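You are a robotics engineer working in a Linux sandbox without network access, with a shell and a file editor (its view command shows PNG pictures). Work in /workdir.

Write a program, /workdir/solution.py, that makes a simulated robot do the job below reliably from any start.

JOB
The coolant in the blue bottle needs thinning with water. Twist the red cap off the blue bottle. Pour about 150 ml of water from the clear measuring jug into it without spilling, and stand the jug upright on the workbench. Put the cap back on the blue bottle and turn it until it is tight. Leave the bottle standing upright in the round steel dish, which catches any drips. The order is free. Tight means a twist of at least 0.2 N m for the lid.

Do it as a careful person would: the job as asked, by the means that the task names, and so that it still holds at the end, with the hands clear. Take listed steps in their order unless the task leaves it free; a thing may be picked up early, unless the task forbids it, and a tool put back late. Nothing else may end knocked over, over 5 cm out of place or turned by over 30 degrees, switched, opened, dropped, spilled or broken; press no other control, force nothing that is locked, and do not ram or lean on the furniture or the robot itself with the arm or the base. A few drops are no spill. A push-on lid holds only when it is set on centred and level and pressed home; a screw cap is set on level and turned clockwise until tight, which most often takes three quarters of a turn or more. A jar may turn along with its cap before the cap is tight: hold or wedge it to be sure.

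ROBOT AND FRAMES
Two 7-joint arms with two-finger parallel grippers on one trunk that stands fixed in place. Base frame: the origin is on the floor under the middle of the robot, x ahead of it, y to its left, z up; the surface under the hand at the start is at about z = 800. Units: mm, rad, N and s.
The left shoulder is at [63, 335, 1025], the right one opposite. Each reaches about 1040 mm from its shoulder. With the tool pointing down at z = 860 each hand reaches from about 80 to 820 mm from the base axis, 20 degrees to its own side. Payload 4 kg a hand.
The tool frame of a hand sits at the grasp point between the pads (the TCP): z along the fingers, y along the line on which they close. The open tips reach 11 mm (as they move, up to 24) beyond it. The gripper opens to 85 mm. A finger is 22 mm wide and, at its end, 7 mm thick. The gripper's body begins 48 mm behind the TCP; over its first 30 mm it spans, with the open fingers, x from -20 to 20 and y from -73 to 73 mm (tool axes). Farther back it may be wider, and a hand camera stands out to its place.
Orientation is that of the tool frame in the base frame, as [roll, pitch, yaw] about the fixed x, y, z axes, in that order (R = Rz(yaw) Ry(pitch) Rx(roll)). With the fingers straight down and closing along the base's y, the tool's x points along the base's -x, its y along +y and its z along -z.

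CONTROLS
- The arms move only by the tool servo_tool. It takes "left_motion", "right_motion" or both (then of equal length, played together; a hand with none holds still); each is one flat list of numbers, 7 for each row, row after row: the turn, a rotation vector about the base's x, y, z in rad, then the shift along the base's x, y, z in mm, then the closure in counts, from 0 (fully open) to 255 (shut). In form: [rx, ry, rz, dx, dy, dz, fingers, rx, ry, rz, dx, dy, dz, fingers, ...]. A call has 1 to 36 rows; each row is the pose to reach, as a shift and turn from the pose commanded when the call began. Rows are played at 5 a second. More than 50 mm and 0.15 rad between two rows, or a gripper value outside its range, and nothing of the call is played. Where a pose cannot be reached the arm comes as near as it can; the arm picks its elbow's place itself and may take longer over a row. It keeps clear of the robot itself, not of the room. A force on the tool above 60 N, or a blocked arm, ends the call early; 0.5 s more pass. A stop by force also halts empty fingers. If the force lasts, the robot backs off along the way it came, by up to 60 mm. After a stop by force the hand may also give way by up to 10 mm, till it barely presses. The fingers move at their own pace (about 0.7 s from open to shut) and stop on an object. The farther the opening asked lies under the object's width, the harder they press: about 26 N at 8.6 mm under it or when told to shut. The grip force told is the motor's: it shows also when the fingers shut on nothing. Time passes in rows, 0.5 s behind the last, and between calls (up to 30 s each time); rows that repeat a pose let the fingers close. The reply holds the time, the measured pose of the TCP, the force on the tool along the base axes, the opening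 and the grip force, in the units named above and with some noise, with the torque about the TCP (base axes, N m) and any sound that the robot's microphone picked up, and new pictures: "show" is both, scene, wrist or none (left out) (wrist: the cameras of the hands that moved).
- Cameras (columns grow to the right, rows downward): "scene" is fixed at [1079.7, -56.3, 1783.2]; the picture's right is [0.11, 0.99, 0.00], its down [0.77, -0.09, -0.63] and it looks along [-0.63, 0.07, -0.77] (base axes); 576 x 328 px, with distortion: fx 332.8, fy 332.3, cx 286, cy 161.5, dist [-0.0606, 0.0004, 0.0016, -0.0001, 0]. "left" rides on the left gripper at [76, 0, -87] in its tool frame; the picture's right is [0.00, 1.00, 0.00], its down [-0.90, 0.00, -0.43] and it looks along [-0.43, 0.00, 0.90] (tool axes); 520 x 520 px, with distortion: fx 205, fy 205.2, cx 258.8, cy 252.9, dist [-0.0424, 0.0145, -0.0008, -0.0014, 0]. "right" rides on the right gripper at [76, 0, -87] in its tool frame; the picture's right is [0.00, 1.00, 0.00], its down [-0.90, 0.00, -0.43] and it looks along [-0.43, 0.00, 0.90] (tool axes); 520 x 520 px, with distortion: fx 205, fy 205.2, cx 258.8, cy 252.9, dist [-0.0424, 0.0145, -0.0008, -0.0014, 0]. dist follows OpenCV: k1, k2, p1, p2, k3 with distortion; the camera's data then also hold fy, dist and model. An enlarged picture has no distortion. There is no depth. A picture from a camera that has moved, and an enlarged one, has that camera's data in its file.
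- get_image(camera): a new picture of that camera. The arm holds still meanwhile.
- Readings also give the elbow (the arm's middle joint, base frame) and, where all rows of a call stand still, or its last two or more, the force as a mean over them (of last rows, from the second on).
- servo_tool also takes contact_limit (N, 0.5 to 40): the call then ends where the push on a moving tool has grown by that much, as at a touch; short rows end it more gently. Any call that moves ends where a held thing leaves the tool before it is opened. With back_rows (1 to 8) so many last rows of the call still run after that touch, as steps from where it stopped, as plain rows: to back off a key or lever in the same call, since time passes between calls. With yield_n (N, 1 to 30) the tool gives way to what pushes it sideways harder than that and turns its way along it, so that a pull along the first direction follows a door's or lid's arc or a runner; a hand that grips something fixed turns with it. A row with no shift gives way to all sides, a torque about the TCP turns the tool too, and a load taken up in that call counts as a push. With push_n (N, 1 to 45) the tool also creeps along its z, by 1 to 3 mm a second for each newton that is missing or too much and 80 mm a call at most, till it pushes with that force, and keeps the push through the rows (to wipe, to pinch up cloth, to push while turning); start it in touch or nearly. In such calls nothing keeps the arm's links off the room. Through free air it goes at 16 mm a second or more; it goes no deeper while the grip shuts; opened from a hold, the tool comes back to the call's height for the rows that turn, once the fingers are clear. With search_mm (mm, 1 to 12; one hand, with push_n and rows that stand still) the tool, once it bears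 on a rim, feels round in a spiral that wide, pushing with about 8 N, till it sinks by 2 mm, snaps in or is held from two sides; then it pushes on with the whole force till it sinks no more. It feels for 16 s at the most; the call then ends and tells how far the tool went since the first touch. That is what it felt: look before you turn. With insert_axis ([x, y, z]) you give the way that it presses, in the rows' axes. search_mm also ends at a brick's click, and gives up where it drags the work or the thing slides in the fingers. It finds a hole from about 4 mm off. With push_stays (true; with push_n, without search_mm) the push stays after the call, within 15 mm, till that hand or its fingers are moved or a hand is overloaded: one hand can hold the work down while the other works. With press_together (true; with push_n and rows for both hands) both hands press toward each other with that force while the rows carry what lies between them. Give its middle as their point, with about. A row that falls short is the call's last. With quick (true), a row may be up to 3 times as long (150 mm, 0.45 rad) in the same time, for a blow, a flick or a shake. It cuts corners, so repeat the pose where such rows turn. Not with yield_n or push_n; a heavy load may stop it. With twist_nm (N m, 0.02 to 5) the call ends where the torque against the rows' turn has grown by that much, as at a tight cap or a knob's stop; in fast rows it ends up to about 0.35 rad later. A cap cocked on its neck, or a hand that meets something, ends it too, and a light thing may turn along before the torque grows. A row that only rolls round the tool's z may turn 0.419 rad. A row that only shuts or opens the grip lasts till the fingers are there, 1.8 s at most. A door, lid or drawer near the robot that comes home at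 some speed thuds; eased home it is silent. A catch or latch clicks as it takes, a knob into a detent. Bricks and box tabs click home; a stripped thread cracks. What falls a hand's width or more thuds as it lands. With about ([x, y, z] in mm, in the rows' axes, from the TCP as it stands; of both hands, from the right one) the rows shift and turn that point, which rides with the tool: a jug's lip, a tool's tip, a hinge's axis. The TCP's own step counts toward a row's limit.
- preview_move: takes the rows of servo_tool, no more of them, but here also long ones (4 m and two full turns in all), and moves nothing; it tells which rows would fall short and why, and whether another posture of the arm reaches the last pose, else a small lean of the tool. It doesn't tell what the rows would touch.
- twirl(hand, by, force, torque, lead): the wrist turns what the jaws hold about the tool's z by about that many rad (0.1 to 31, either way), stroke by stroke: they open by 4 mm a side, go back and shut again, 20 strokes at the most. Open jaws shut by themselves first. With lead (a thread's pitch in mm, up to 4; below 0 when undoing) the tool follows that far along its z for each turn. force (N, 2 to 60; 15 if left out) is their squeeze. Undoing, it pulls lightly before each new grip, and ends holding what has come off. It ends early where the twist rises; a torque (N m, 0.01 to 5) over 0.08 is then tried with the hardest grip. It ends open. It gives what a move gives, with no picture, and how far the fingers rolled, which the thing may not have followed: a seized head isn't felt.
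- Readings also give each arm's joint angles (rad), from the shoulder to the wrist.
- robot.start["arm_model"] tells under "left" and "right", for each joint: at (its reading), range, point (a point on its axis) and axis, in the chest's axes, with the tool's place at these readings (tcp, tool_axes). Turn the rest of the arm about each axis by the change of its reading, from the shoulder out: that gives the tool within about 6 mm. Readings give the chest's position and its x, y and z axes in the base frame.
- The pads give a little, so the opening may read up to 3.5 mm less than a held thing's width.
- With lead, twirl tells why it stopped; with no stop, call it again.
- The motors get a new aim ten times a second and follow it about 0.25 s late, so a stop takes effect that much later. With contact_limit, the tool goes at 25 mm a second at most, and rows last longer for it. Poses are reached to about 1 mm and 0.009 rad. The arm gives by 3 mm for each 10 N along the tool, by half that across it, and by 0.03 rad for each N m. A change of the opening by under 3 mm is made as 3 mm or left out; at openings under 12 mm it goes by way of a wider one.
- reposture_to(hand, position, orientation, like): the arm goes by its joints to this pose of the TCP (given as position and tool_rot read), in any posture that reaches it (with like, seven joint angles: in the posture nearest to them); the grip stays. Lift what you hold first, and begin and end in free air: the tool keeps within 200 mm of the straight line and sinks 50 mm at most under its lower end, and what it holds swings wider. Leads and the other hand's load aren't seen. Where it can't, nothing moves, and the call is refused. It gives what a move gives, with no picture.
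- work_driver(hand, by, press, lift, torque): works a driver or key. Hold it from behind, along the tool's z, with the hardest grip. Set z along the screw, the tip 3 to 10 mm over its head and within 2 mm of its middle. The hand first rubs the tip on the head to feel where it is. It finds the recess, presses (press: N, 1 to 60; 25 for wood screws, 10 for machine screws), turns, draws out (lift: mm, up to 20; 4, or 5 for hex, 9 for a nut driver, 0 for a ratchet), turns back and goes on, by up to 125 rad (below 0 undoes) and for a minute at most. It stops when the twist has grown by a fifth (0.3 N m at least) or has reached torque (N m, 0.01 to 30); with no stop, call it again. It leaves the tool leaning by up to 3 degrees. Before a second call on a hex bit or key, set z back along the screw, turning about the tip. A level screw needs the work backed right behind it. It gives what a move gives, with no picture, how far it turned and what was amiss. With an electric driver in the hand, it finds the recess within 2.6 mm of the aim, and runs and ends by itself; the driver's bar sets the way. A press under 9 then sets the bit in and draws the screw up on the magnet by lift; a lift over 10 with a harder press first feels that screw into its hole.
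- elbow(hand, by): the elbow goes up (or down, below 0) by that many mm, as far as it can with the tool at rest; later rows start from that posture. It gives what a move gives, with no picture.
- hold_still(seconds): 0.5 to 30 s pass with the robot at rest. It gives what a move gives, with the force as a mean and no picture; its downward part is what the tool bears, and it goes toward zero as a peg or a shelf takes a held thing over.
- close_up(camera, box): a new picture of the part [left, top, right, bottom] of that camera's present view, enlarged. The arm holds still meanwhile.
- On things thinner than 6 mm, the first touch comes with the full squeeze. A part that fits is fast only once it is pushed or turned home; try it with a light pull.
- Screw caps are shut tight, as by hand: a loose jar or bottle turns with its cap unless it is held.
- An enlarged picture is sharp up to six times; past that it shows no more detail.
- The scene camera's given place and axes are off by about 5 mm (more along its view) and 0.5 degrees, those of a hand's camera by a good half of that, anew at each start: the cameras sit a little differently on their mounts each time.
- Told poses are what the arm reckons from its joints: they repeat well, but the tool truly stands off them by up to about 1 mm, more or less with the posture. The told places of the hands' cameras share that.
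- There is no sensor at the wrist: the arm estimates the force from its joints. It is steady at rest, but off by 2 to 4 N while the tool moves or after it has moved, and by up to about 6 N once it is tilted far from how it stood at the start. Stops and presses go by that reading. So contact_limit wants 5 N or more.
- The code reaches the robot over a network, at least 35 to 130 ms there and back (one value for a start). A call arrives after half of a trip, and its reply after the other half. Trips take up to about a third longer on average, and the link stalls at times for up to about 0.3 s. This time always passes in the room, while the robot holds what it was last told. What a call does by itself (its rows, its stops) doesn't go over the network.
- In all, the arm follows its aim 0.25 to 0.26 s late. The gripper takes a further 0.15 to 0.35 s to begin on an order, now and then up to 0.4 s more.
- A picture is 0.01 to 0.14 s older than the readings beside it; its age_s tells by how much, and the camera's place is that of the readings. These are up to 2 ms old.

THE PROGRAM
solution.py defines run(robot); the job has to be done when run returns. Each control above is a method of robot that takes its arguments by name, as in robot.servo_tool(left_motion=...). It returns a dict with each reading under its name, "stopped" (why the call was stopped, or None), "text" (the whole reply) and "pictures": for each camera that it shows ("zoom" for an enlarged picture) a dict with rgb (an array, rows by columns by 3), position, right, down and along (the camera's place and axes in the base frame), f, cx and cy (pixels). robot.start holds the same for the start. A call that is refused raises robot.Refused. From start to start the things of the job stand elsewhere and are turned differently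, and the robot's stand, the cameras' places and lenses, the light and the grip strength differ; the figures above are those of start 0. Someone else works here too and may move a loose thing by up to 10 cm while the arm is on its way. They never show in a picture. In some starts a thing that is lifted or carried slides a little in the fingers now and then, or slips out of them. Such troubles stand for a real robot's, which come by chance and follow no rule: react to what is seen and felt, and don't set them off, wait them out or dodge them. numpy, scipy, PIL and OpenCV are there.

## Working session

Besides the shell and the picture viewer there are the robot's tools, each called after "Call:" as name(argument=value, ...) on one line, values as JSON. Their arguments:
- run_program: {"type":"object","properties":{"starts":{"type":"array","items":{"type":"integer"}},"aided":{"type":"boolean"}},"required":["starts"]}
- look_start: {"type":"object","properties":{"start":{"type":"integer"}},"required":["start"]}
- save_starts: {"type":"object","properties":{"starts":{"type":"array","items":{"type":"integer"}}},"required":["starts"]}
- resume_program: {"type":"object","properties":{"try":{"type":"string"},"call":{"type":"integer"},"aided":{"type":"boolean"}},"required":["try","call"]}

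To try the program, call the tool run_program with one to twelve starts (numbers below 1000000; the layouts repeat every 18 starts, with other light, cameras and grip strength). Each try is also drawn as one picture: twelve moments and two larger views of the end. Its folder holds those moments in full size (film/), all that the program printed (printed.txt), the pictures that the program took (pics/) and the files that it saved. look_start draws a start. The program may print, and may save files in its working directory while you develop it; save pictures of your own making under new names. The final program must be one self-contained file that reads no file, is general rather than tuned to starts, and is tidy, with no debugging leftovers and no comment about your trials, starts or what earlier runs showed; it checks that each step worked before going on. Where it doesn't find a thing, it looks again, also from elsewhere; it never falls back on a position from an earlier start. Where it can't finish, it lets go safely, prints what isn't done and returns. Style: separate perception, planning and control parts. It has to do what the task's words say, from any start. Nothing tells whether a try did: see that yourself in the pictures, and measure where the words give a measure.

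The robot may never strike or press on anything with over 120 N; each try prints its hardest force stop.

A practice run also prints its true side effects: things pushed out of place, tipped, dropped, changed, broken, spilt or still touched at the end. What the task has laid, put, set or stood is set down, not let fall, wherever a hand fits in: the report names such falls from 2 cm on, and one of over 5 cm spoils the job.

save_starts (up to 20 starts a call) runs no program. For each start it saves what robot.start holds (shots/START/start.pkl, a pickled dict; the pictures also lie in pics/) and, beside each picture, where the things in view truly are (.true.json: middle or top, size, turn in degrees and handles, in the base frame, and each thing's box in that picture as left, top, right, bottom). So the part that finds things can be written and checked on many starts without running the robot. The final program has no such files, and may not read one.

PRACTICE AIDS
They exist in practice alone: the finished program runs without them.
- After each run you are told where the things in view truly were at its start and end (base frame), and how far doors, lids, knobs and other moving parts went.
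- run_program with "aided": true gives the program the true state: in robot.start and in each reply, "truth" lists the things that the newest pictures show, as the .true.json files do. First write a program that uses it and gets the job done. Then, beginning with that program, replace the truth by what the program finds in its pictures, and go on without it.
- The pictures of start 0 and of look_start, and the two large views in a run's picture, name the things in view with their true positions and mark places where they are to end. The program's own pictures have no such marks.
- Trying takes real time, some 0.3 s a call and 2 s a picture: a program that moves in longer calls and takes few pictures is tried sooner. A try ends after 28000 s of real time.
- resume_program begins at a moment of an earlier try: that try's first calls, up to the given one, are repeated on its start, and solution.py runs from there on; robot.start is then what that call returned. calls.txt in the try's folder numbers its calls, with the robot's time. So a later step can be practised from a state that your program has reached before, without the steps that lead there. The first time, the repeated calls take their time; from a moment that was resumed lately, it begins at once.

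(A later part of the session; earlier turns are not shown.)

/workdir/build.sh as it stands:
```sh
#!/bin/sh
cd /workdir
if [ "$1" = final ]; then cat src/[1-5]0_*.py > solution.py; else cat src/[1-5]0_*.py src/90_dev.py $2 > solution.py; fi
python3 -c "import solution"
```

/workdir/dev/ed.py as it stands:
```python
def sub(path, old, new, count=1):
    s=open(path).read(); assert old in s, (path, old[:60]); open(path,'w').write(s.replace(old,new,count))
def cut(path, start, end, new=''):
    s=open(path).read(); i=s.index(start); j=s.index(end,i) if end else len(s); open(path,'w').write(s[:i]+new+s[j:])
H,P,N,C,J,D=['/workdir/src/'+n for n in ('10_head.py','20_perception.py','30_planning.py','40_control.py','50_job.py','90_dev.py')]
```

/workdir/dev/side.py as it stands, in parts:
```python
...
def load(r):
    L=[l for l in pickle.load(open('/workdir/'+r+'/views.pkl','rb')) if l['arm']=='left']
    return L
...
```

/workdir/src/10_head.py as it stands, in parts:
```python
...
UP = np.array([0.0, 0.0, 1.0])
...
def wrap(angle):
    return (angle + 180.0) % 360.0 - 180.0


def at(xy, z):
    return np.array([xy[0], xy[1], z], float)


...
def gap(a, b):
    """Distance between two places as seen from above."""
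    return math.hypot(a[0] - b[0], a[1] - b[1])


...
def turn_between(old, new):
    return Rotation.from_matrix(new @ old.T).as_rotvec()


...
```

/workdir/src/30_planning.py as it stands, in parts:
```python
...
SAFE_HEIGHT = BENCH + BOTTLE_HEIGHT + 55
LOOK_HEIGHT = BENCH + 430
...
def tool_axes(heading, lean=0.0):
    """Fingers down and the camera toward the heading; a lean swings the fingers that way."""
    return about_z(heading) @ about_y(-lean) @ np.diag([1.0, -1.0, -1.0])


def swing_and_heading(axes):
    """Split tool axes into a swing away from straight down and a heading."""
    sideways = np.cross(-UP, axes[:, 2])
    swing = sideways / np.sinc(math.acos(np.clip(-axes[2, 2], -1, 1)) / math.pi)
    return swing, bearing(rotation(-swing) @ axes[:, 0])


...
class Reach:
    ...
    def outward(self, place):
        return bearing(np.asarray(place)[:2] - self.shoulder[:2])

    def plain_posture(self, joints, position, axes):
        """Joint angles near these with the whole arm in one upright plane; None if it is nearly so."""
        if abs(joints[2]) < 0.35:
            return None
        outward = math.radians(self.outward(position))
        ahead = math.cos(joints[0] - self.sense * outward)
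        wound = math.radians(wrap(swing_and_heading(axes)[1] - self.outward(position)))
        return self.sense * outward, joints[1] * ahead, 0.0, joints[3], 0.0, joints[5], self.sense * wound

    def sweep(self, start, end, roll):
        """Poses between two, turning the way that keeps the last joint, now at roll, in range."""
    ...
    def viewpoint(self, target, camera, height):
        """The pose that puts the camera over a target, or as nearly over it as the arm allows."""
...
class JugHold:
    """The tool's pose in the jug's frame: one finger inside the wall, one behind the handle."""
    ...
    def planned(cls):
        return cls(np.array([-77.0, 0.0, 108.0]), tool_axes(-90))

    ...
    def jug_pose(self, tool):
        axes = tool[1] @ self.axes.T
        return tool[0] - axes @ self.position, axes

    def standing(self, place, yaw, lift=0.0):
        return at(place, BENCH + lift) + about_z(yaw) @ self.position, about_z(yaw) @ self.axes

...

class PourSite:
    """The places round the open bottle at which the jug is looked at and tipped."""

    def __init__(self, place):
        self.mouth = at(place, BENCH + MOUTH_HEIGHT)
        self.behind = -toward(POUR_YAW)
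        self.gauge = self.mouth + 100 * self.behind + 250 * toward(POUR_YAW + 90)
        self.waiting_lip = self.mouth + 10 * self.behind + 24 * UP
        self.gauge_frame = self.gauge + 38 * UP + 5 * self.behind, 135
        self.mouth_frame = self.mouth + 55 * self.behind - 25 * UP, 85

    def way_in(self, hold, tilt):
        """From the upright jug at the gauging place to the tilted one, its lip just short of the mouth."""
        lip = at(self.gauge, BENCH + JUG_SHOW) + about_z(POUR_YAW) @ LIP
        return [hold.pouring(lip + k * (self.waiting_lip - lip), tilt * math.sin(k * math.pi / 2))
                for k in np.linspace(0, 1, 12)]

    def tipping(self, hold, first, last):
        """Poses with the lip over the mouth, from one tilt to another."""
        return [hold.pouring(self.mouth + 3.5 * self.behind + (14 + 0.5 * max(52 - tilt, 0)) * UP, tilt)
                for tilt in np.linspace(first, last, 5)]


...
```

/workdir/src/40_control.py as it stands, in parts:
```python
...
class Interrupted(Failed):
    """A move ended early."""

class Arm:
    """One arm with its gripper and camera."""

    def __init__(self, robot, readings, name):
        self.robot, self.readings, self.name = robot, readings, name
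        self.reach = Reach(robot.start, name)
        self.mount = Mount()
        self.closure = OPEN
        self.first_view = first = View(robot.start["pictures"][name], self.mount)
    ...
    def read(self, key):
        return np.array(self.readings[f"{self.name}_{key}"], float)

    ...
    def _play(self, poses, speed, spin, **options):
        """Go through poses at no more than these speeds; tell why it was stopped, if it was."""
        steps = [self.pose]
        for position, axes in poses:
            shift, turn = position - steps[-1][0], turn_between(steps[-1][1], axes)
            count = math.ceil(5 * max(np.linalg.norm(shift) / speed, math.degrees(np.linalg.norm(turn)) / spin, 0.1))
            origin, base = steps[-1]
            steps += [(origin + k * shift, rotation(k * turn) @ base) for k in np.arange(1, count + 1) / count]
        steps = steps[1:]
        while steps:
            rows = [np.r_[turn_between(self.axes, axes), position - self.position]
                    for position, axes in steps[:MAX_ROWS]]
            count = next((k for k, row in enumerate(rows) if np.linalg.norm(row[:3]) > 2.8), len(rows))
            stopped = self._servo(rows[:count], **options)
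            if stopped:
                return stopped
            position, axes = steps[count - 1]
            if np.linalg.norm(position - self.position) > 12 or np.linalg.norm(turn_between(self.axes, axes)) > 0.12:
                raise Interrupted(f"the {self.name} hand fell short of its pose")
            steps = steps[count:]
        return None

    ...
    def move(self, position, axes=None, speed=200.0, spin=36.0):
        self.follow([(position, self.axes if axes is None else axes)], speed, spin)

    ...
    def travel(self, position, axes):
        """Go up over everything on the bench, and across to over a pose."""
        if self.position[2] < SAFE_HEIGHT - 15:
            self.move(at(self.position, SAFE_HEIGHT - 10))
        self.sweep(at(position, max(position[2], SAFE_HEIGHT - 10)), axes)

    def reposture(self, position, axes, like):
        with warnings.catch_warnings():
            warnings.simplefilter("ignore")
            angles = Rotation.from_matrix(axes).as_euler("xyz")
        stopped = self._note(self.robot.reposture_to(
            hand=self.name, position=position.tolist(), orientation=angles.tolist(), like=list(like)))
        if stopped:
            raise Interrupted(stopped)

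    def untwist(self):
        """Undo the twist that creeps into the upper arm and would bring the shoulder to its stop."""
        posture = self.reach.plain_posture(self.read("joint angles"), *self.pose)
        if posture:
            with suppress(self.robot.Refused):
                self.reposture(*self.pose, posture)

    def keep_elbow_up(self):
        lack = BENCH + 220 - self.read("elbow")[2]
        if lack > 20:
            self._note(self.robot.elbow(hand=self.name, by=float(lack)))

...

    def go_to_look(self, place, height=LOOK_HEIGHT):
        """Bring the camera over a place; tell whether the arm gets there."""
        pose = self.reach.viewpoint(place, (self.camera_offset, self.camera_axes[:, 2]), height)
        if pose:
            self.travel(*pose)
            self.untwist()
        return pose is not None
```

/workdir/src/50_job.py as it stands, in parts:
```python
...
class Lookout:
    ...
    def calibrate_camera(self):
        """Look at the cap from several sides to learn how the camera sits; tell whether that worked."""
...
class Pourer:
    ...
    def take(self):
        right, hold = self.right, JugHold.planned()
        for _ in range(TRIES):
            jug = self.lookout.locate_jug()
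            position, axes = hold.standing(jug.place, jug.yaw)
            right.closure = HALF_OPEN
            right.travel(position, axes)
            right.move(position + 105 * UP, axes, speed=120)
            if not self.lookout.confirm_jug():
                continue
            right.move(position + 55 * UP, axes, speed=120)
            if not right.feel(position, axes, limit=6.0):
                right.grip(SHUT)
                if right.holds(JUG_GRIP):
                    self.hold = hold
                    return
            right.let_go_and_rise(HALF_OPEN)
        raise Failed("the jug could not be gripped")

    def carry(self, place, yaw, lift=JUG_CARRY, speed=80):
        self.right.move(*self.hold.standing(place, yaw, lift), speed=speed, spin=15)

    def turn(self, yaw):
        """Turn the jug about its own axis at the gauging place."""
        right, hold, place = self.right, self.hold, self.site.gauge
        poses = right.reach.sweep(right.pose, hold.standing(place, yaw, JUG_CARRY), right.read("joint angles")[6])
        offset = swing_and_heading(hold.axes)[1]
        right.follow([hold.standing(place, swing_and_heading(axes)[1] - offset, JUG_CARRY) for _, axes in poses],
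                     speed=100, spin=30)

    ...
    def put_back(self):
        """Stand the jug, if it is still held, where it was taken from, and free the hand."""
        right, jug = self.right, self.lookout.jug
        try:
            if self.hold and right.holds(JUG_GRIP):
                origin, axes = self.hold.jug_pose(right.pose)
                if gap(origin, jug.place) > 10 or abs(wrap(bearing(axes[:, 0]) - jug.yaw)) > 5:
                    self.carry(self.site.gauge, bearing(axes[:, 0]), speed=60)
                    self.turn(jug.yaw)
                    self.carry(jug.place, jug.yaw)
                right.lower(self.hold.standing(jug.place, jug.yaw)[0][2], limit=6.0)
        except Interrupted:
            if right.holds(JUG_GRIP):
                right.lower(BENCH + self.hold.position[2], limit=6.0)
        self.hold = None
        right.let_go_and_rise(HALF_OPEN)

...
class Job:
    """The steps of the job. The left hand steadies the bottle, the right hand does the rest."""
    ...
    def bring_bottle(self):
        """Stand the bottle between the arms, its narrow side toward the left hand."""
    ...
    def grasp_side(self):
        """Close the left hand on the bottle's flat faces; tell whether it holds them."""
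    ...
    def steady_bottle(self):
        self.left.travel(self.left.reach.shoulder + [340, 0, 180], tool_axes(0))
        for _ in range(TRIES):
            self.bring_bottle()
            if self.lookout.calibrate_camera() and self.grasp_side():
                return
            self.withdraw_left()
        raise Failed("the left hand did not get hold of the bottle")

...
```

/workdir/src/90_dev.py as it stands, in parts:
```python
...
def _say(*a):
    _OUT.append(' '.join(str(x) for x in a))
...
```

```bash
cd /workdir/dev && python3 - <<'E'
from ed import *
cut(C, '    def untwist(self):', '    def keep_elbow_up(self):')
cut(C, '    def go_to_look(self', None, '''    def go_to_look(self, place, height=LOOK_HEIGHT):
        """Bring the empty hand's camera over a place; tell whether the arm gets there.

        Twist that has crept into the upper arm is undone here, before it takes the shoulder to its stop.
        """
        pose = self.reach.viewpoint(place, (self.camera_offset, self.camera_axes[:, 2]), height)
        if pose is None:
            return False
        with suppress(FellShort):
            self.travel(*pose)
        joints = self.read("joint angles")
        if abs(joints[2]) > 0.35:
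            with suppress(self.robot.Refused):
                self.reposture(*pose, self.reach.plain_posture(joints, *pose))
        return True


''')
sub(C, '''class Arm:''', '''class FellShort(Interrupted):
    """The arm did not get to a pose."""


class Arm:''')
sub(C, 'raise Interrupted(f"the {self.name} hand fell short', 'raise FellShort(f"the {self.name} hand fell short')
sub(N, '''        """Joint angles near these with the whole arm in one upright plane; None if it is nearly so."""
        if abs(joints[2]) < 0.35:
            return None
''', '''        """Joint angles near these that have the whole arm in one upright plane."""
''')
sub(J, '''            self.bring_bottle()
            if self.lookout.calibrate_camera() and self.grasp_side():
                return
''', '''            self.bring_bottle()
            with suppress(Interrupted):
                if self.lookout.calibrate_camera() and self.grasp_side():
                    return
''')
E
cd .. && cat > dev/exp15.py <<'E'

def _run(robot):
    job = Job(robot); R = job.right
    job.left.travel(job.left.reach.shoulder + [340, 0, 180], tool_axes(0))
    hold = JugHold.planned()
    for place in [(400, -250), (390, -400), (485, -255), (485, -400), (560, -300), (450, -130), (600, -450)]:
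        place = np.array(place, float)
        R.go_to_look(place)
        _say('place', place, R.read('joint angles'))
        site = PourSite(np.array([480., 20.]))
        for wound in (-178, -170, -160, -140, -100, 0, 100, 140, 160, 170, 178):
            yaw = wound + 90 + R.reach.outward(place)
            for _ in range(5): yaw = wound + 90 + R.reach.outward(hold.standing(place, yaw)[0])
            p, A = hold.standing(place, yaw)
            s1 = R.reach.sweep(R.pose, (at(p, SAFE_HEIGHT - 10), A), R.read('joint angles')[6])
            def thin(s, n): return [s[int(round(k))] for k in np.linspace(0, len(s) - 1, min(n, len(s)) + 1)[1:]]
            poses = thin(s1, 7) + [(p, A), hold.standing(place, yaw, 90), hold.standing(site.gauge, yaw, 90)]
            tags = ['travel'] * (len(poses) - 3) + ['down', 'lift', 'carry']
            s2 = R.reach.sweep(poses[-1], hold.standing(site.gauge, 180, 90), math.radians(wound))
            s2 = [hold.standing(site.gauge, swing_and_heading(a)[1] + 90, 90) for _, a in thin(s2, 10)]
            poses += s2 + [hold.standing(site.gauge, 180, 155)]; tags += ['turn'] * len(s2) + ['show']
            s3 = thin(site.way_in(hold, 48), 5) + [site.tipping(hold, 50, 76)[-1]]
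            poses += s3; tags += ['in'] * 5 + ['tip']
            rows = [float(x) for q, B in poses for x in (*turn_between(R.axes, B), *(q - R.position), 0)]
            try:
                o = robot.r.preview_move(right_motion=rows)
                t = o['text']
                import re
                bad = [tags[int(k) - 1] for k in re.findall(r'row (\d+)', t)]
                _say('  ', wound, bad, t[:260] if bad or wound == 0 else '')
            except robot.Refused as e:
                _say('  ', wound, 'REFUSED', str(e)[:150])
E
./build.sh dev dev/exp15.py
```

```text
(no output)
```

Call:
run_program(starts=[5], aided=true)

```text
start 5: the program ran to its end; ended at 35 s after 88 calls; force stops 0; side effects: none; picture: runs/026_start5/film.png
truly, at the start (base frame, mm): coolant bottle middle [495.0, -260.0, 911.0], turned -25.0 degrees; measuring jug middle [460.0, -428.0, 872.0], turned -46.0 degrees; workbench top [783.0, 226.0, 800.0], turned -90.0 degrees; steel parts dish middle [725.0, -220.0, 821.0], turned -90.0 degrees; lid middle [495.0, -260.0, 1015.0], turned -25.0 degrees
truly, at the end (base frame, mm): coolant bottle middle [495.0, -260.0, 911.0], turned -25.0 degrees; measuring jug middle [460.0, -428.0, 872.0], turned -46.0 degrees; workbench top [783.0, 226.0, 800.0], turned -90.0 degrees; steel parts dish middle [725.0, -220.0, 821.0], turned -90.0 degrees; lid middle [495.0, -260.0, 1015.0], turned -25.0 degrees; pliers middle [672.0, -412.0, 808.0], turned -82.0 degrees
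truly, parts that move: new pump inlet nut turns from 0 (shut) to 360 (open) degrees: -0 at the start, -0 to -0 on the way, -0 at the end
```

```bash
cd /workdir && cut -c1-300 runs/026_start5/log.txt
```

```text
place [ 400. -250.] [ 0.651 -0.339  0.262  1.976  0.178  1.056 -0.209]
   -178 [] 
   -170 [] 
   -160 [] 
   -140 [] 
   -100 [] 
   0 [] every row is in reach
   100 [] 
   140 [] 
   160 [] 
   170 [] 
   178 [] 
place [ 390. -400.] [-0.216 -0.346  0.002  1.986 -0.003  1.054  0.014]
   -178 [] 
   -170 [] 
   -160 [] 
   -140 [] 
   -100 [] 
   0 [] every row is in reach
   100 [] 
   140 [] 
   160 [] 
   170 [] 
   178 [] 
place [ 485. -255.] [-0.045 -0.103 -0.187  1.813 -0.04   0.99   0.038]
   -178 [] 
   -170 [] 
   -160 [] 
   -140 [] 
   -100 [] 
   0 [] every row is in reach
   100 [] 
   140 [] 
   160 [] 
   170 [] 
   178 [] 
place [ 485. -400.] [-0.194 -0.112 -0.017  1.82  -0.01   0.986  0.019]
   -178 [] 
   -170 [] 
   -160 [] 
   -140 [] 
   -100 [] 
   0 [] every row is in reach
   100 [] 
   140 [] 
   160 [] 
   170 [] 
   178 [] 
place [ 560. -300.] [-0.07   0.059 -0.136  1.656  0.017  0.979 -0.005]
   -178 [] 
   -170 [] 
   -160 [] 
   -140 [] 
   -100 [] 
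   0 [] every row is in reach
   100 [] 
   140 [] 
   160 [] 
   170 [] 
   178 [] 
place [ 450. -130.] [ 0.108 -0.086 -0.318  1.799 -0.058  0.979  0.058]
   -178 [] 
   -170 [] 
   -160 [] 
   -140 [] 
   -100 [] 
   0 [] every row is in reach
   100 [] 
   140 [] 
   160 [] 
   170 [] 
   178 [] 
place [ 600. -450.] [-0.199  0.178  0.026  1.517 -0.01   1.004  0.009]
   -178 [] 
   -170 [] 
   -160 [] 
   -140 [] 
   -100 [] 
   0 [] every row is in reach
   100 [] 
   140 [] 
   160 [] 
   170 [] 
   178 [] 
cpu 0.6
```

```bash
cd /workdir && cat > dev/exp15.py <<'E'

def _run(robot):
    job = Job(robot); R = job.right
    job.left.travel(job.left.reach.shoulder + [340, 0, 180], tool_axes(0))
    hold = JugHold.planned(); P = job.pourer
    P.site = site = PourSite(np.array([480., 20.])); P.hold = hold
    for place in [(400, -250), (390, -400), (485, -255), (485, -400), (560, -300)]:
        place = np.array(place, float)
        for wound in (-178, -168, 168, 178):
            R.go_to_look(site.mouth)
            R.go_to_look(place)
            q0 = R.read('joint angles')
            yaw = wound + 90 + R.reach.outward(place)
            for _ in range(5): yaw = wound + 90 + R.reach.outward(hold.standing(place, yaw)[0])
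            p, A = hold.standing(place, yaw)
            try:
                R.travel(p, A); R.move(p + 90 * UP, A); q1 = R.read('joint angles')
                P.carry(site.gauge, yaw, speed=200); q2 = R.read('joint angles')
                P.turn(180); q3 = R.read('joint angles')
                _say(place, wound, q0[:3].round(2), q1.round(2), q2.round(2), q3.round(2))
            except Interrupted as e:
                _say(place, wound, e, R.read('joint angles'))
E
./build.sh dev dev/exp15.py
```

```text
(no output)
```

Call:
run_program(starts=[0], aided=true)

```text
start 0: the program ran to its end; ended at 622 s after 188 calls; force stops 0; side effects: none; picture: runs/027_start0/film.png
truly, at the start (base frame, mm): coolant bottle middle [523.0, -48.0, 911.0], turned -20.0 degrees; measuring jug middle [412.0, -254.0, 872.0], turned -142.0 degrees; workbench top [733.0, 326.0, 800.0], turned -90.0 degrees; steel parts dish middle [675.0, -120.0, 821.0], turned -90.0 degrees; lid middle [523.0, -48.0, 1015.0], turned -20.0 degrees
truly, at the end (base frame, mm): coolant bottle middle [523.0, -48.0, 911.0], turned -20.0 degrees; measuring jug middle [412.0, -254.0, 872.0], turned -142.0 degrees; workbench top [733.0, 326.0, 800.0], turned -90.0 degrees; steel parts dish middle [675.0, -120.0, 821.0], turned -90.0 degrees; pliers middle [623.0, -312.0, 808.0], turned -82.0 degrees; lid middle [523.0, -48.0, 1015.0], turned -20.0 degrees; funnel middle [920.0, -130.0, 862.0], turned -60.0 degrees; new pump inlet nut middle [711.0, 93.0, 937.0], turned to -0.0 degrees (shut 0.0, open 360.0); sponge middle [940.0, -320.0, 816.0]; new pump middle [800.0, 100.0, 876.0], turned 110.0 degrees; extension bar middle [602.0, 100.0, 807.0], turned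 2.0 degrees; motor oil bottle middle [1085.0, -155.0, 911.0], turned -80.0 degrees
truly, parts that move: new pump inlet nut turns from 0 (shut) to 360 (open) degrees: -0 at the start, -0 to -0 on the way, -0 at the end
```

```bash
cd /workdir && cut -c1-300 runs/027_start0/log.txt
```

```text
[ 400. -250.] -178 [ 0.52 -0.32  0.18] [ 0.89  0.13  0.51  1.9  -0.07  1.13 -3.01] [ 0.63  0.54  0.51  1.34 -0.26  1.33 -2.77] [ 0.03  0.79 -0.34  0.86  0.24  1.52  1.29]
[ 400. -250.] -168 [ 0.16 -0.31 -0.04] [-0.03  0.13 -0.52  1.91  0.07  1.12 -3.  ] [ 0.11  0.52 -0.35  1.36  0.17  1.3  -2.95] [-0.18  0.96 -1.1   0.86  0.82  1.66  1.01]
[ 400. -250.] 168 [ 0.55 -0.33  0.21] [ 0.88  0.18  0.52  1.85 -0.1   1.14  3.05] [ 0.34  0.56  0.02  1.24 -0.01  1.34  3.06] [ 0.33  0.78  0.42  0.87 -0.29  1.54  1.56]
[ 400. -250.] 178 [ 0.49 -0.33  0.17] [ 0.03  0.17 -0.48  1.85  0.08  1.14  3.01] [ 0.07  0.58 -0.48  1.28  0.26  1.34  3.03] [ 0.15  0.77 -0.03  0.87  0.02  1.51  1.4 ]
[ 390. -400.] -178 [ 0.32 -0.38  0.32] [ 1.21  0.55  1.76  1.95 -0.55  1.35 -2.36] [ 0.91  0.89  1.37  1.21 -0.87  1.65 -2.83] [ 0.28  0.77  0.29  0.88 -0.2   1.52  1.52]
[ 390. -400.] -168 [-0.27 -0.34 -0.03] [-0.5   0.1  -0.56  1.93  0.06  1.13 -2.99] [ 0.59  0.58  0.46  1.25 -0.25  1.36 -3.06] [ 0.    0.8  -0.42  0.86  0.3   1.53  1.25]
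[ 390. -400.] 168 [ 0.29 -0.38  0.3 ] [ 0.58  0.16  0.66  1.88 -0.1   1.14  3.06] [ 0.58  0.68  0.56  1.11 -0.34  1.44  2.86] [ 0.47  0.84  0.81  0.89 -0.56  1.59  1.7 ]
[ 390. -400.] 178 [ 0.36 -0.39  0.33] [ 2.02 -0.6   1.45  1.93  0.61  1.34  2.38] [ 2.91 -0.86  1.92  1.19  0.79  1.57  2.31] [ 2.95 -0.88  2.25  0.89  0.64  1.59  1.11]
[ 485. -255.] -178 [ 0.49 -0.12  0.29] [ 0.6   0.32  0.33  1.65 -0.11  1.2  -2.99] [ 0.52  0.55  0.33  1.29 -0.18  1.34 -2.95] [-0.03  0.82 -0.51  0.85  0.36  1.54  1.22]
[ 485. -255.] -168 [ 0.37 -0.12  0.18] [ 0.54  0.29  0.25  1.69 -0.07  1.18 -2.85] [ 0.48  0.51  0.26  1.34 -0.13  1.31 -2.81] [-0.04  0.83 -0.55  0.85  0.39  1.55  1.21]
[ 485. -255.] 168 [ 0.38 -0.12  0.18] [ 0.37  0.36  0.02  1.57 -0.    1.21  2.94] [ 0.34  0.58  0.01  1.21 -0.01  1.35  2.96] [ 0.32  0.78  0.4   0.88 -0.28  1.53  1.55]
[ 485. -255.] 178 [ 0.43 -0.12  0.23] [ 0.22  0.34 -0.18  1.62  0.06  1.19  3.05] [ 0.2   0.57 -0.23  1.25  0.13  1.34  3.03] [ 0.24  0.76  0.19  0.88 -0.13  1.51  1.48]
[ 485. -400.] -178 [-0.08 -0.11  0.08] [ 0.15  0.31  0.18  1.64 -0.06  1.19 -3.05] [ 0.74  0.68  0.84  1.21 -0.49  1.45 -3.06] [ 0.11  0.77 -0.14  0.87  0.1   1.5   1.35]
[ 485. -400.] -168 [ 0.12 -0.12  0.26] [ 0.22  0.28  0.28  1.69 -0.09  1.18 -2.84] [ 0.58  0.59  0.46  1.24 -0.26  1.37 -3.06] [ 0.    0.8  -0.42  0.86  0.3   1.53  1.26]
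[ 485. -400.] 168 [ 0.22 -0.12  0.34] [ 0.16  0.36  0.2   1.58 -0.07  1.22  3.01] [ 0.39  0.64  0.15  1.1  -0.09  1.4   2.69] [ 0.33  0.78  0.43  0.89 -0.3   1.53  1.57]
[ 485. -400.] 178 [-0.13 -0.11  0.04] [-0.13  0.34 -0.2   1.62  0.08  1.19  3.03] [ 0.2   0.63 -0.24  1.14  0.15  1.38  2.7 ] [ 0.21  0.76  0.11  0.88 -0.08  1.51  1.45]
[ 560. -300.] -178 [ 0.03  0.06 -0.02] [ 0.43  0.48  0.35  1.4  -0.17  1.29 -2.97] [ 0.55  0.58  0.39  1.25 -0.21  1.36 -3.07] [-0.02  0.82 -0.5   0.86  0.36  1.54  1.22]
[ 560. -300.] -168 [0.3  0.05 0.26] [ 0.6   0.48  0.61  1.46 -0.28  1.3  -2.68] [ 0.68  0.58  0.6   1.3  -0.31  1.36 -2.81] [ 0.05  0.78 -0.3   0.87  0.21  1.51  1.3 ]
[ 560. -300.] 168 [0.07 0.06 0.02] [-0.05  0.56 -0.45  1.31  0.24  1.33  2.74] [ 0.1   0.66 -0.44  1.14  0.27  1.4   2.63] [ 0.13  0.77 -0.09  0.87  0.07  1.5   1.37]
[ 560. -300.] 178 [0.24 0.06 0.19] [ 0.06  0.5  -0.25  1.36  0.13  1.29  3.01] [ 0.19  0.6  -0.26  1.21  0.15  1.35  2.88] [ 0.24  0.76  0.17  0.89 -0.11  1.5   1.48]
cpu 0.9
```

```bash
cd /workdir/dev && python3 - <<'E'
from ed import *
cut(C, '    def go_to_look(self', None, '''    def go_to_look(self, place, height=LOOK_HEIGHT):
        """Bring the empty hand's camera over a place; tell whether the arm gets there."""
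        pose = self.reach.viewpoint(place, (self.camera_offset, self.camera_axes[:, 2]), height)
        if pose:
            self.fly(*pose)
        return pose is not None


''')
sub(C, '''    def reposture(self, position, axes, like):''', '''    def fly(self, position, axes, most_twist=0.3):
        """Take the empty hand to a high pose, and undo twist that would bring the shoulder to its stop."""
        with suppress(FellShort):
            self.travel(position, axes)
        joints = self.read("joint angles")
        if abs(joints[2]) > most_twist:
            with suppress(self.robot.Refused):
                self.reposture(position, axes, self.reach.plain_posture(joints, position, axes))

    def reposture(self, position, axes, like):''')
sub(J, '''            right.travel(position, axes)
            right.move(position + 105 * UP, axes, speed=120)
''', '''            right.fly(at(position, SAFE_HEIGHT + 30), axes, most_twist=0.8)
            right.move(position + 105 * UP, axes, speed=120)
''')
E
cd .. && sed -i 's/R.travel(p, A); R.move/R.fly(at(p, SAFE_HEIGHT + 30), A, 0.8); R.move/; s/for place in .*/for place in [(390, -400), (370, -330), (420, -450), (360, -420)]:/; s/for wound in (-178, -168, 168, 178)/for wound in (-179, -174, 174, 179)/' dev/exp15.py && ./build.sh dev dev/exp15.py
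```

```text
(no output)
```

Call:
run_program(starts=[0], aided=true)

```text
start 0: the program ran to its end; ended at 578 s after 167 calls; force stops 0; side effects: none; picture: runs/028_start0/film.png
truly, at the start (base frame, mm): coolant bottle middle [523.0, -48.0, 911.0], turned -20.0 degrees; measuring jug middle [412.0, -254.0, 872.0], turned -142.0 degrees; workbench top [733.0, 326.0, 800.0], turned -90.0 degrees; steel parts dish middle [675.0, -120.0, 821.0], turned -90.0 degrees; lid middle [523.0, -48.0, 1015.0], turned -20.0 degrees
truly, at the end (base frame, mm): coolant bottle middle [523.0, -48.0, 911.0], turned -20.0 degrees; measuring jug middle [412.0, -254.0, 872.0], turned -142.0 degrees; workbench top [733.0, 326.0, 800.0], turned -90.0 degrees; steel parts dish middle [675.0, -120.0, 821.0], turned -90.0 degrees; pliers middle [623.0, -312.0, 808.0], turned -82.0 degrees; lid middle [523.0, -48.0, 1015.0], turned -20.0 degrees; funnel middle [920.0, -130.0, 862.0], turned -60.0 degrees; new pump inlet nut middle [711.0, 93.0, 937.0], turned to -0.0 degrees (shut 0.0, open 360.0); sponge middle [940.0, -320.0, 816.0]; new pump middle [800.0, 100.0, 876.0], turned 110.0 degrees; extension bar middle [602.0, 100.0, 807.0], turned 2.0 degrees; motor oil bottle middle [1085.0, -155.0, 911.0], turned -80.0 degrees
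truly, parts that move: new pump inlet nut turns from 0 (shut) to 360 (open) degrees: -0 at the start, -0 to -0 on the way, -0 at the end
```

```bash
cd /workdir && cut -c1-300 runs/028_start0/log.txt; python3 - <<'E'
import json,glob
for k in range(18):
    T=json.load(open(glob.glob(f'shots/{k}/pics/*scene.true.json')[0]))
    T=T if isinstance(T,list) else T.get('things',T)
    d={t['name']:t for t in T}
    print(k,[(n,d[n].get('centre'),d[n].get('yaw')) for n in ('measuring jug','coolant bottle','steel parts dish') if n in d])
E
```

```text
[ 390. -400.] -179 [-0.23 -0.34 -0.01] [ 1.14  0.22  1.34  1.94 -0.23  1.16 -2.82] [ 0.82  0.76  1.03  1.19 -0.62  1.52 -3.  ] [0.17 0.76 0.   0.88 0.   1.5  1.4 ]
[ 390. -400.] -174 [-0.21 -0.34  0.  ] [-0.19  0.1  -0.22  1.92  0.02  1.12 -3.06] [ 0.69  0.64  0.69  1.22 -0.39  1.42 -3.06] [ 0.05  0.78 -0.28  0.87  0.19  1.51  1.3 ]
[ 390. -400.] 174 [ 0.04 -0.35  0.16] [ 0.14  0.13  0.13  1.89 -0.02  1.13  3.06] [ 0.34  0.62  0.04  1.14 -0.03  1.38  2.75] [ 0.32  0.78  0.39  0.87 -0.27  1.53  1.55]
[ 390. -400.] 179 [ 0.29 -0.38  0.3 ] [-0.65  0.18 -0.77  1.88  0.14  1.14  2.97] [-0.01  0.71 -0.7   1.14  0.44  1.44  2.52] [ 0.04  0.79 -0.34  0.86  0.24  1.52  1.28]
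[ 370. -330.] -179 [ 0.38 -0.44  0.2 ] [-1.71 -0.26 -1.66  1.96 -0.28  1.18 -2.71] [-2.32 -0.76 -2.03  1.23 -0.67  1.53 -2.68] [-2.77 -0.82 -2.47  0.86 -0.48  1.58  1.69]
[ 370. -330.] -174 [ 0.41 -0.44  0.21] [-0.06  0.04 -0.32  1.99  0.01  1.12 -3.05] [ 0.4   0.54  0.13  1.29 -0.07  1.32 -3.07] [-0.08  0.85 -0.68  0.86  0.49  1.56  1.16]
[ 370. -330.] 174 [ 0.36 -0.44  0.18] [ 0.43  0.06  0.19  1.96 -0.01  1.12  3.06] [ 0.4   0.59  0.14  1.2  -0.08  1.36  3.01] [ 0.35  0.79  0.47  0.87 -0.32  1.55  1.58]
[ 370. -330.] 179 [ 0.37 -0.43  0.2 ] [ 2.02 -0.13  1.69  2.01  0.15  1.12  2.99] [ 2.92 -0.77  2.05  1.26  0.67  1.49  2.59] [ 2.99 -0.84  2.4   0.9   0.53  1.56  1.17]
[ 420. -450.] -179 [-0.3  -0.23  0.02] [ 0.18  0.2   0.36  1.8  -0.08  1.15 -3.03] [ 0.84  0.83  1.2   1.16 -0.76  1.6  -3.06] [ 0.21  0.76  0.13  0.87 -0.09  1.51  1.46]
[ 420. -450.] -174 [-0.32 -0.24  0.01] [-0.25  0.19 -0.14  1.81  0.02  1.15 -3.06] [ 0.8   0.74  1.    1.18 -0.61  1.51 -3.06] [ 0.14  0.77 -0.05  0.87  0.03  1.51  1.39]
[ 420. -450.] 174 [-0.3  -0.24  0.02] [-0.09  0.22  0.04  1.77 -0.01  1.15  3.04] [ 0.3   0.65 -0.03  1.08  0.02  1.41  2.59] [ 0.27  0.77  0.26  0.88 -0.18  1.51  1.51]
[ 420. -450.] 179 [-0.3  -0.23  0.02] [-0.45  0.24 -0.4   1.77  0.1   1.16  3.02] [ 0.12  0.68 -0.43  1.09  0.27  1.42  2.51] [ 0.12  0.77 -0.11  0.87  0.08  1.5   1.36]
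[ 360. -420.] -179 [ 0.22 -0.44  0.26] [-2.   -0.43 -1.48  1.95 -0.45  1.27 -2.49] [-2.34 -0.88 -1.87  1.12 -0.82  1.65 -2.94] [-2.77 -0.82 -2.49  0.86 -0.46  1.57  1.68]
[ 360. -420.] -174 [ 0.3  -0.45  0.3 ] [-0.18  0.04 -0.14  1.99  0.    1.12 -3.04] [ 0.74  0.69  0.83  1.2  -0.49  1.46 -3.06] [ 0.09  0.78 -0.18  0.86  0.13  1.51  1.34]
[ 360. -420.] 174 [ 0.14 -0.43  0.23] [ 0.3   0.06  0.38  1.96 -0.03  1.12  3.08] [ 0.45  0.64  0.26  1.11 -0.16  1.41  2.78] [ 0.39  0.79  0.58  0.89 -0.4   1.54  1.62]
[ 360. -420.] 179 [ 0.27 -0.45  0.29] [ 1.77 -0.15  1.72  2.    0.16  1.12  2.97] [ 2.98 -0.78  2.16  1.16  0.63  1.5   2.36] [ 3.   -0.84  2.4   0.89  0.52  1.56  1.17]
cpu 0.8
0 [('measuring jug', [412.0, -254.0, 872.0], -142.0), ('coolant bottle', [523.0, -48.0, 911.0], -20.0), ('steel parts dish', [675.0, -120.0, 821.0], -90.0)]
1 [('measuring jug', [542.0, -211.0, 872.0], 159.0), ('coolant bottle', [576.0, 27.0, 911.0], 130.0), ('steel parts dish', [775.0, -220.0, 821.0], -90.0)]
2 [('measuring jug', [482.0, -258.0, 872.0], 97.0), ('coolant bottle', [417.0, -64.0, 911.0], -115.0), ('steel parts dish', [739.0, -172.0, 821.0], -85.0)]
3 [('measuring jug', [575.0, -285.0, 872.0], 124.0), ('coolant bottle', [547.0, 105.0, 911.0], -59.0), ('steel parts dish', [775.0, -120.0, 821.0], -90.0)]
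4 [('measuring jug', [567.0, -311.0, 872.0], -180.0), ('coolant bottle', [543.0, -156.0, 911.0], 24.0), ('steel parts dish', [807.0, -175.0, 821.0], -170.0)]
5 [('measuring jug', [460.0, -428.0, 872.0], -46.0), ('coolant bottle', [495.0, -260.0, 911.0], -25.0), ('steel parts dish', [725.0, -220.0, 821.0], -90.0)]
6 [('measuring jug', [482.0, -302.0, 872.0], 60.0), ('coolant bottle', [494.0, -90.0, 911.0], 3.0), ('steel parts dish', [775.0, -120.0, 821.0], -90.0)]
7 [('measuring jug', [416.0, -331.0, 872.0], -173.0), ('coolant bottle', [387.0, -112.0, 911.0], -40.0), ('steel parts dish', [675.0, -120.0, 821.0], -90.0)]
8 [('measuring jug', [503.0, -381.0, 872.0], 2.0), ('coolant bottle', [480.0, -99.0, 911.0], -137.0), ('steel parts dish', [709.0, -171.0, 821.0], 0.0)]
9 [('measuring jug', [390.0, -370.0, 872.0], -25.0), ('coolant bottle', [429.0, -159.0, 911.0], -118.0), ('steel parts dish', [675.0, -220.0, 821.0], -90.0)]
10 [('measuring jug', [447.0, -437.0, 872.0], -16.0), ('coolant bottle', [383.0, -97.0, 911.0], -73.0), ('steel parts dish', [675.0, -220.0, 821.0], -90.0)]
11 [('measuring jug', [440.0, -214.0, 872.0], -84.0), ('coolant bottle', [412.0, 47.0, 911.0], 35.0), ('steel parts dish', [675.0, -220.0, 821.0], -90.0)]
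12 [('measuring jug', [479.0, -304.0, 872.0], -119.0), ('coolant bottle', [433.0, -13.0, 911.0], 70.0), ('steel parts dish', [725.0, -170.0, 821.0], -90.0)]
13 [('measuring jug', [522.0, -243.0, 872.0], 27.0), ('coolant bottle', [579.0, 118.0, 911.0], 176.0), ('steel parts dish', [803.0, -174.0, 821.0], -172.0)]
14 [('measuring jug', [485.0, -255.0, 872.0], 94.0), ('coolant bottle', [488.0, -78.0, 911.0], 155.0), ('steel parts dish', [728.0, -230.0, 821.0], -5.0)]
15 [('measuring jug', [472.0, -364.0, 872.0], 53.0), ('coolant bottle', [449.0, -168.0, 911.0], -38.0), ('steel parts dish', [701.0, -160.0, 821.0], 177.0)]
16 [('measuring jug', [445.0, -378.0, 872.0], -99.0), ('coolant bottle', [501.0, -92.0, 911.0], 24.0), ('steel parts dish', [725.0, -220.0, 821.0], -90.0)]
17 [('measuring jug', [484.0, -393.0, 872.0], -68.0), ('coolant bottle', [546.0, -150.0, 911.0], 138.0), ('steel parts dish', [763.0, -167.0, 821.0], -98.0)]
```

```bash
cd /workdir/dev && python3 - <<'E'
from ed import *
sub(N, '''class PourSite:''', '''def easy_yaw(jug, reach):
    """The yaw nearest to the jug's own at which the wrist that holds it keeps off its stops."""
    position, axes = JugHold.planned().standing(jug.place, jug.yaw)
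    wound = wrap(swing_and_heading(axes)[1] - reach.outward(position))
    return jug.yaw + np.clip(wound, -168, 168) - wound


class PourSite:''')
sub(J, '''                origin, axes = self.hold.jug_pose(right.pose)
                if gap(origin, jug.place) > 10''', '''                origin, axes = self.hold.jug_pose(right.pose)
                jug.yaw = easy_yaw(jug, right.reach)
                if gap(origin, jug.place) > 10''')
E
cd .. && ./build.sh dev dev/exp14.py
```

```text
(no output)
```

Call:
run_program(starts=[122,123,125,128,131,135], aided=true)

```text
start 122: the program ran to its end; ended at 735 s after 342 calls; force stops 0; side effects: none; picture: runs/029_start122/film.png
truly, at the start (base frame, mm): coolant bottle middle [488.0, -78.0, 911.0], turned 155.0 degrees; measuring jug middle [485.0, -255.0, 872.0], turned 94.0 degrees; workbench top [733.0, 226.0, 800.0], turned -90.0 degrees; steel parts dish middle [728.0, -230.0, 821.0], turned -5.0 degrees; lid middle [488.0, -78.0, 1015.0], turned 155.0 degrees
truly, at the end (base frame, mm): coolant bottle middle [727.0, -230.0, 925.0], turned 83.0 degrees; measuring jug middle [486.0, -253.0, 872.0], turned 95.0 degrees; workbench top [733.0, 226.0, 800.0], turned -90.0 degrees; steel parts dish middle [728.0, -230.0, 821.0], turned -5.0 degrees; lid middle [727.0, -230.0, 1029.0], turned -12.0 degrees; new pump inlet nut middle [711.0, -7.0, 937.0], turned to -0.0 degrees (shut 0.0, open 360.0); new pump soap barb middle [803.0, -85.0, 880.0], slid to 0.0 (shut 0.0, open 0.0); spanner middle [625.0, 230.0, 804.0], turned -86.0 degrees; new pump middle [800.0, 0.0, 876.0], turned 110.0 degrees; extension bar middle [602.0, 0.0, 807.0], turned 2.0 degrees; socket middle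 [715.0, 158.0, 813.0], turned -75.0 degrees; socket middle [719.0, 194.0, 813.0], turned -95.0 degrees; socket middle [715.0, 230.0, 813.0], turned -115.0 degrees; funnel middle [920.0, -230.0, 862.0], turned -60.0 degrees; pliers middle [622.0, -412.0, 808.0], turned -82.0 degrees; socket middle [719.0, 122.0, 813.0], turned -55.0 degrees
truly, parts that move: new pump inlet nut turns from 0 (shut) to 360 (open) degrees: -0 at the start, -0 to -0 on the way, -0 at the end; right washer wheel turns from 0 (shut) to 360 (open) degrees: 0 at the start, 0 to 0 on the way, 0 at the end; new pump soap barb slides from 0 (shut) to 0 (open) mm: 0 at the start, 0 to 0 on the way, 0 at the end
Poured about 149 ml.
The job is done.

start 123: the program ran to its end; ended at 756 s after 372 calls; force stops 0; side effects: none; picture: runs/029_start123/film.png
truly, at the start (base frame, mm): coolant bottle middle [449.0, -168.0, 911.0], turned -38.0 degrees; measuring jug middle [472.0, -364.0, 872.0], turned 53.0 degrees; workbench top [733.0, 276.0, 800.0], turned -90.0 degrees; steel parts dish middle [701.0, -160.0, 821.0], turned 177.0 degrees; lid middle [449.0, -168.0, 1015.0], turned -38.0 degrees
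truly, at the end (base frame, mm): coolant bottle middle [700.0, -159.0, 925.0], turned -85.0 degrees; measuring jug middle [475.0, -360.0, 872.0], turned 49.0 degrees; workbench top [733.0, 276.0, 800.0], turned -90.0 degrees; steel parts dish middle [701.0, -160.0, 821.0], turned 177.0 degrees; lid middle [700.0, -159.0, 1029.0], turned 16.0 degrees; new pump inlet nut middle [711.0, 43.0, 937.0], turned to -0.0 degrees (shut 0.0, open 360.0); new pump soap barb middle [803.0, -35.0, 880.0], slid to 0.0 (shut 0.0, open 0.0); extension bar middle [602.0, 50.0, 807.0], turned 2.0 degrees; spanner middle [625.0, 280.0, 804.0], turned -86.0 degrees; new pump middle [800.0, 50.0, 876.0], turned 110.0 degrees; socket middle [715.0, 208.0, 813.0], turned -75.0 degrees; socket middle [719.0, 172.0, 813.0], turned -55.0 degrees; socket middle [719.0, 244.0, 813.0], turned -95.0 degrees; pliers middle [622.0, -362.0, 808.0], turned -82.0 degrees; socket middle [715.0, 280.0, 813.0], turned -115.0 degrees; funnel middle [920.0, -180.0, 862.0], turned -60.0 degrees
truly, parts that move: new pump inlet nut turns from 0 (shut) to 360 (open) degrees: -0 at the start, -0 to -0 on the way, -0 at the end; right washer wheel turns from 0 (shut) to 360 (open) degrees: 0 at the start, 0 to 0 on the way, 0 at the end; new pump soap barb slides from 0 (shut) to 0 (open) mm: 0 at the start, 0 to 0 on the way, 0 at the end
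Poured about 155 ml.
The job is done.

start 125: the program ran to its end; ended at 729 s after 348 calls; force stops 0; side effects: none; picture: runs/029_start125/film.png
truly, at the start (base frame, mm): coolant bottle middle [546.0, -150.0, 911.0], turned 138.0 degrees; measuring jug middle [484.0, -393.0, 872.0], turned -68.0 degrees; workbench top [783.0, 276.0, 800.0], turned -90.0 degrees; steel parts dish middle [763.0, -167.0, 821.0], turned -98.0 degrees; lid middle [546.0, -150.0, 1015.0], turned 138.0 degrees
truly, at the end (base frame, mm): coolant bottle middle [763.0, -166.0, 925.0], turned 85.0 degrees; measuring jug middle [485.0, -393.0, 872.0], turned -68.0 degrees; workbench top [783.0, 276.0, 800.0], turned -90.0 degrees; steel parts dish middle [763.0, -167.0, 821.0], turned -98.0 degrees; lid middle [763.0, -166.0, 1029.0], turned 83.0 degrees; new pump inlet nut middle [761.0, 43.0, 937.0], turned to -0.0 degrees (shut 0.0, open 360.0); new pump soap barb middle [853.0, -35.0, 880.0], slid to 0.0 (shut 0.0, open 0.0); new pump middle [850.0, 50.0, 876.0], turned 110.0 degrees; extension bar middle [652.0, 50.0, 807.0], turned 2.0 degrees; spanner middle [675.0, 280.0, 804.0], turned -86.0 degrees; pliers middle [672.0, -362.0, 808.0], turned -82.0 degrees; funnel middle [970.0, -180.0, 862.0], turned -60.0 degrees; socket middle [765.0, 208.0, 813.0], turned -75.0 degrees; socket middle [769.0, 172.0, 813.0], turned -55.0 degrees; socket middle [769.0, 244.0, 813.0], turned -95.0 degrees; socket middle [765.0, 280.0, 813.0], turned -115.0 degrees
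truly, parts that move: new pump inlet nut turns from 0 (shut) to 360 (open) degrees: -0 at the start, -0 to -0 on the way, -0 at the end; new pump soap barb slides from 0 (shut) to 0 (open) mm: 0 at the start, 0 to 0 on the way, 0 at the end
Poured about 170 ml.
The job is done.

start 128: the program ran to its end; ended at 708 s after 347 calls; force stops 0; side effects: none; picture: runs/029_start128/film.png
truly, at the start (base frame, mm): coolant bottle middle [417.0, -64.0, 911.0], turned -115.0 degrees; measuring jug middle [482.0, -258.0, 872.0], turned 97.0 degrees; workbench top [783.0, 276.0, 800.0], turned -90.0 degrees; steel parts dish middle [739.0, -172.0, 821.0], turned -85.0 degrees; lid middle [417.0, -64.0, 1015.0], turned -115.0 degrees
truly, at the end (base frame, mm): coolant bottle middle [740.0, -172.0, 925.0], turned -98.0 degrees; measuring jug middle [483.0, -258.0, 872.0], turned 98.0 degrees; workbench top [783.0, 276.0, 800.0], turned -90.0 degrees; steel parts dish middle [739.0, -172.0, 821.0], turned -85.0 degrees; lid middle [740.0, -172.0, 1029.0], turned -96.0 degrees; new pump inlet nut middle [761.0, 43.0, 937.0], turned to -0.0 degrees (shut 0.0, open 360.0); new pump soap barb middle [853.0, -35.0, 880.0], slid to 0.0 (shut 0.0, open 0.0); extension bar middle [652.0, 50.0, 807.0], turned 2.0 degrees; spanner middle [675.0, 280.0, 804.0], turned -86.0 degrees; new pump middle [850.0, 50.0, 876.0], turned 110.0 degrees; pliers middle [672.0, -362.0, 808.0], turned -82.0 degrees; funnel middle [970.0, -180.0, 862.0], turned -60.0 degrees; socket middle [765.0, 208.0, 813.0], turned -75.0 degrees; socket middle [769.0, 172.0, 813.0], turned -55.0 degrees; socket middle [769.0, 244.0, 813.0], turned -95.0 degrees; socket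 middle [765.0, 280.0, 813.0], turned -115.0 degrees
truly, parts that move: new pump inlet nut turns from 0 (shut) to 360 (open) degrees: -0 at the start, -0 to -0 on the way, -0 at the end; new pump soap barb slides from 0 (shut) to 0 (open) mm: 0 at the start, 0 to 0 on the way, 0 at the end
Poured about 156 ml.
The job is done.

start 131: the program ran to its end; ended at 715 s after 348 calls; force stops 0; side effects: none; picture: runs/029_start131/film.png
truly, at the start (base frame, mm): coolant bottle middle [495.0, -260.0, 911.0], turned -25.0 degrees; measuring jug middle [460.0, -428.0, 872.0], turned -46.0 degrees; workbench top [783.0, 226.0, 800.0], turned -90.0 degrees; steel parts dish middle [725.0, -220.0, 821.0], turned -90.0 degrees; lid middle [495.0, -260.0, 1015.0], turned -25.0 degrees
truly, at the end (base frame, mm): coolant bottle middle [726.0, -221.0, 925.0], turned -97.0 degrees; measuring jug middle [460.0, -428.0, 872.0], turned -46.0 degrees; workbench top [783.0, 226.0, 800.0], turned -90.0 degrees; steel parts dish middle [725.0, -220.0, 821.0], turned -90.0 degrees; lid middle [726.0, -221.0, 1029.0], turned -99.0 degrees; new pump inlet nut middle [761.0, -7.0, 937.0], turned to -0.0 degrees (shut 0.0, open 360.0); new pump soap barb middle [853.0, -85.0, 880.0], slid to 0.0 (shut 0.0, open 0.0); spanner middle [675.0, 230.0, 804.0], turned -86.0 degrees; pliers middle [672.0, -412.0, 808.0], turned -82.0 degrees; new pump middle [850.0, 0.0, 876.0], turned 110.0 degrees; extension bar middle [652.0, 0.0, 807.0], turned 2.0 degrees; socket middle [765.0, 158.0, 813.0], turned -75.0 degrees; socket middle [769.0, 194.0, 813.0], turned -95.0 degrees; socket middle [765.0, 230.0, 813.0], turned -115.0 degrees; funnel middle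 [970.0, -230.0, 862.0], turned -60.0 degrees; socket middle [769.0, 122.0, 813.0], turned -55.0 degrees
truly, parts that move: new pump inlet nut turns from 0 (shut) to 360 (open) degrees: -0 at the start, -0 to -0 on the way, -0 at the end; right washer wheel turns from 0 (shut) to 360 (open) degrees: 0 at the start, 0 to 0 on the way, 0 at the end; new pump soap barb slides from 0 (shut) to 0 (open) mm: 0 at the start, 0 to 0 on the way, 0 at the end
Poured about 155 ml.
The job is done.

start 135: the program ran to its end; ended at 720 s after 342 calls; force stops 0; side effects: none; picture: runs/029_start135/film.png
truly, at the start (base frame, mm): coolant bottle middle [429.0, -159.0, 911.0], turned -118.0 degrees; measuring jug middle [390.0, -370.0, 872.0], turned -25.0 degrees; workbench top [733.0, 226.0, 800.0], turned -90.0 degrees; steel parts dish middle [675.0, -220.0, 821.0], turned -90.0 degrees; lid middle [429.0, -159.0, 1015.0], turned -118.0 degrees
truly, at the end (base frame, mm): coolant bottle middle [705.0, -247.0, 925.0], turned -97.0 degrees; measuring jug middle [390.0, -369.0, 872.0], turned -26.0 degrees; workbench top [733.0, 226.0, 800.0], turned -90.0 degrees; steel parts dish middle [705.0, -245.0, 821.0], turned -85.0 degrees; lid middle [705.0, -247.0, 1029.0], turned 6.0 degrees; new pump inlet nut middle [711.0, -7.0, 937.0], turned to -0.0 degrees (shut 0.0, open 360.0); spanner middle [625.0, 230.0, 804.0], turned -86.0 degrees; new pump soap barb middle [803.0, -85.0, 880.0], slid to 0.0 (shut 0.0, open 0.0); extension bar middle [602.0, 0.0, 807.0], turned 2.0 degrees; pliers middle [622.0, -412.0, 808.0], turned -82.0 degrees; socket middle [715.0, 158.0, 813.0], turned -75.0 degrees; socket middle [719.0, 194.0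, 813.0], turned -95.0 degrees; socket middle [715.0, 230.0, 813.0], turned -115.0 degrees; socket middle [719.0, 122.0, 813.0], turned -55.0 degrees; new pump middle [800.0, 0.0, 876.0], turned 110.0 degrees; funnel middle [920.0, -230.0, 862.0], turned -60.0 degrees
truly, parts that move: new pump inlet nut turns from 0 (shut) to 360 (open) degrees: -0 at the start, -0 to -0 on the way, -0 at the end; right washer wheel turns from 0 (shut) to 360 (open) degrees: 0 at the start, 0 to 0 on the way, 0 at the end; new pump soap barb slides from 0 (shut) to 0 (open) mm: 0 at the start, 0 to 0 on the way, 0 at the end
Poured about 150 ml.
The job is done.
```

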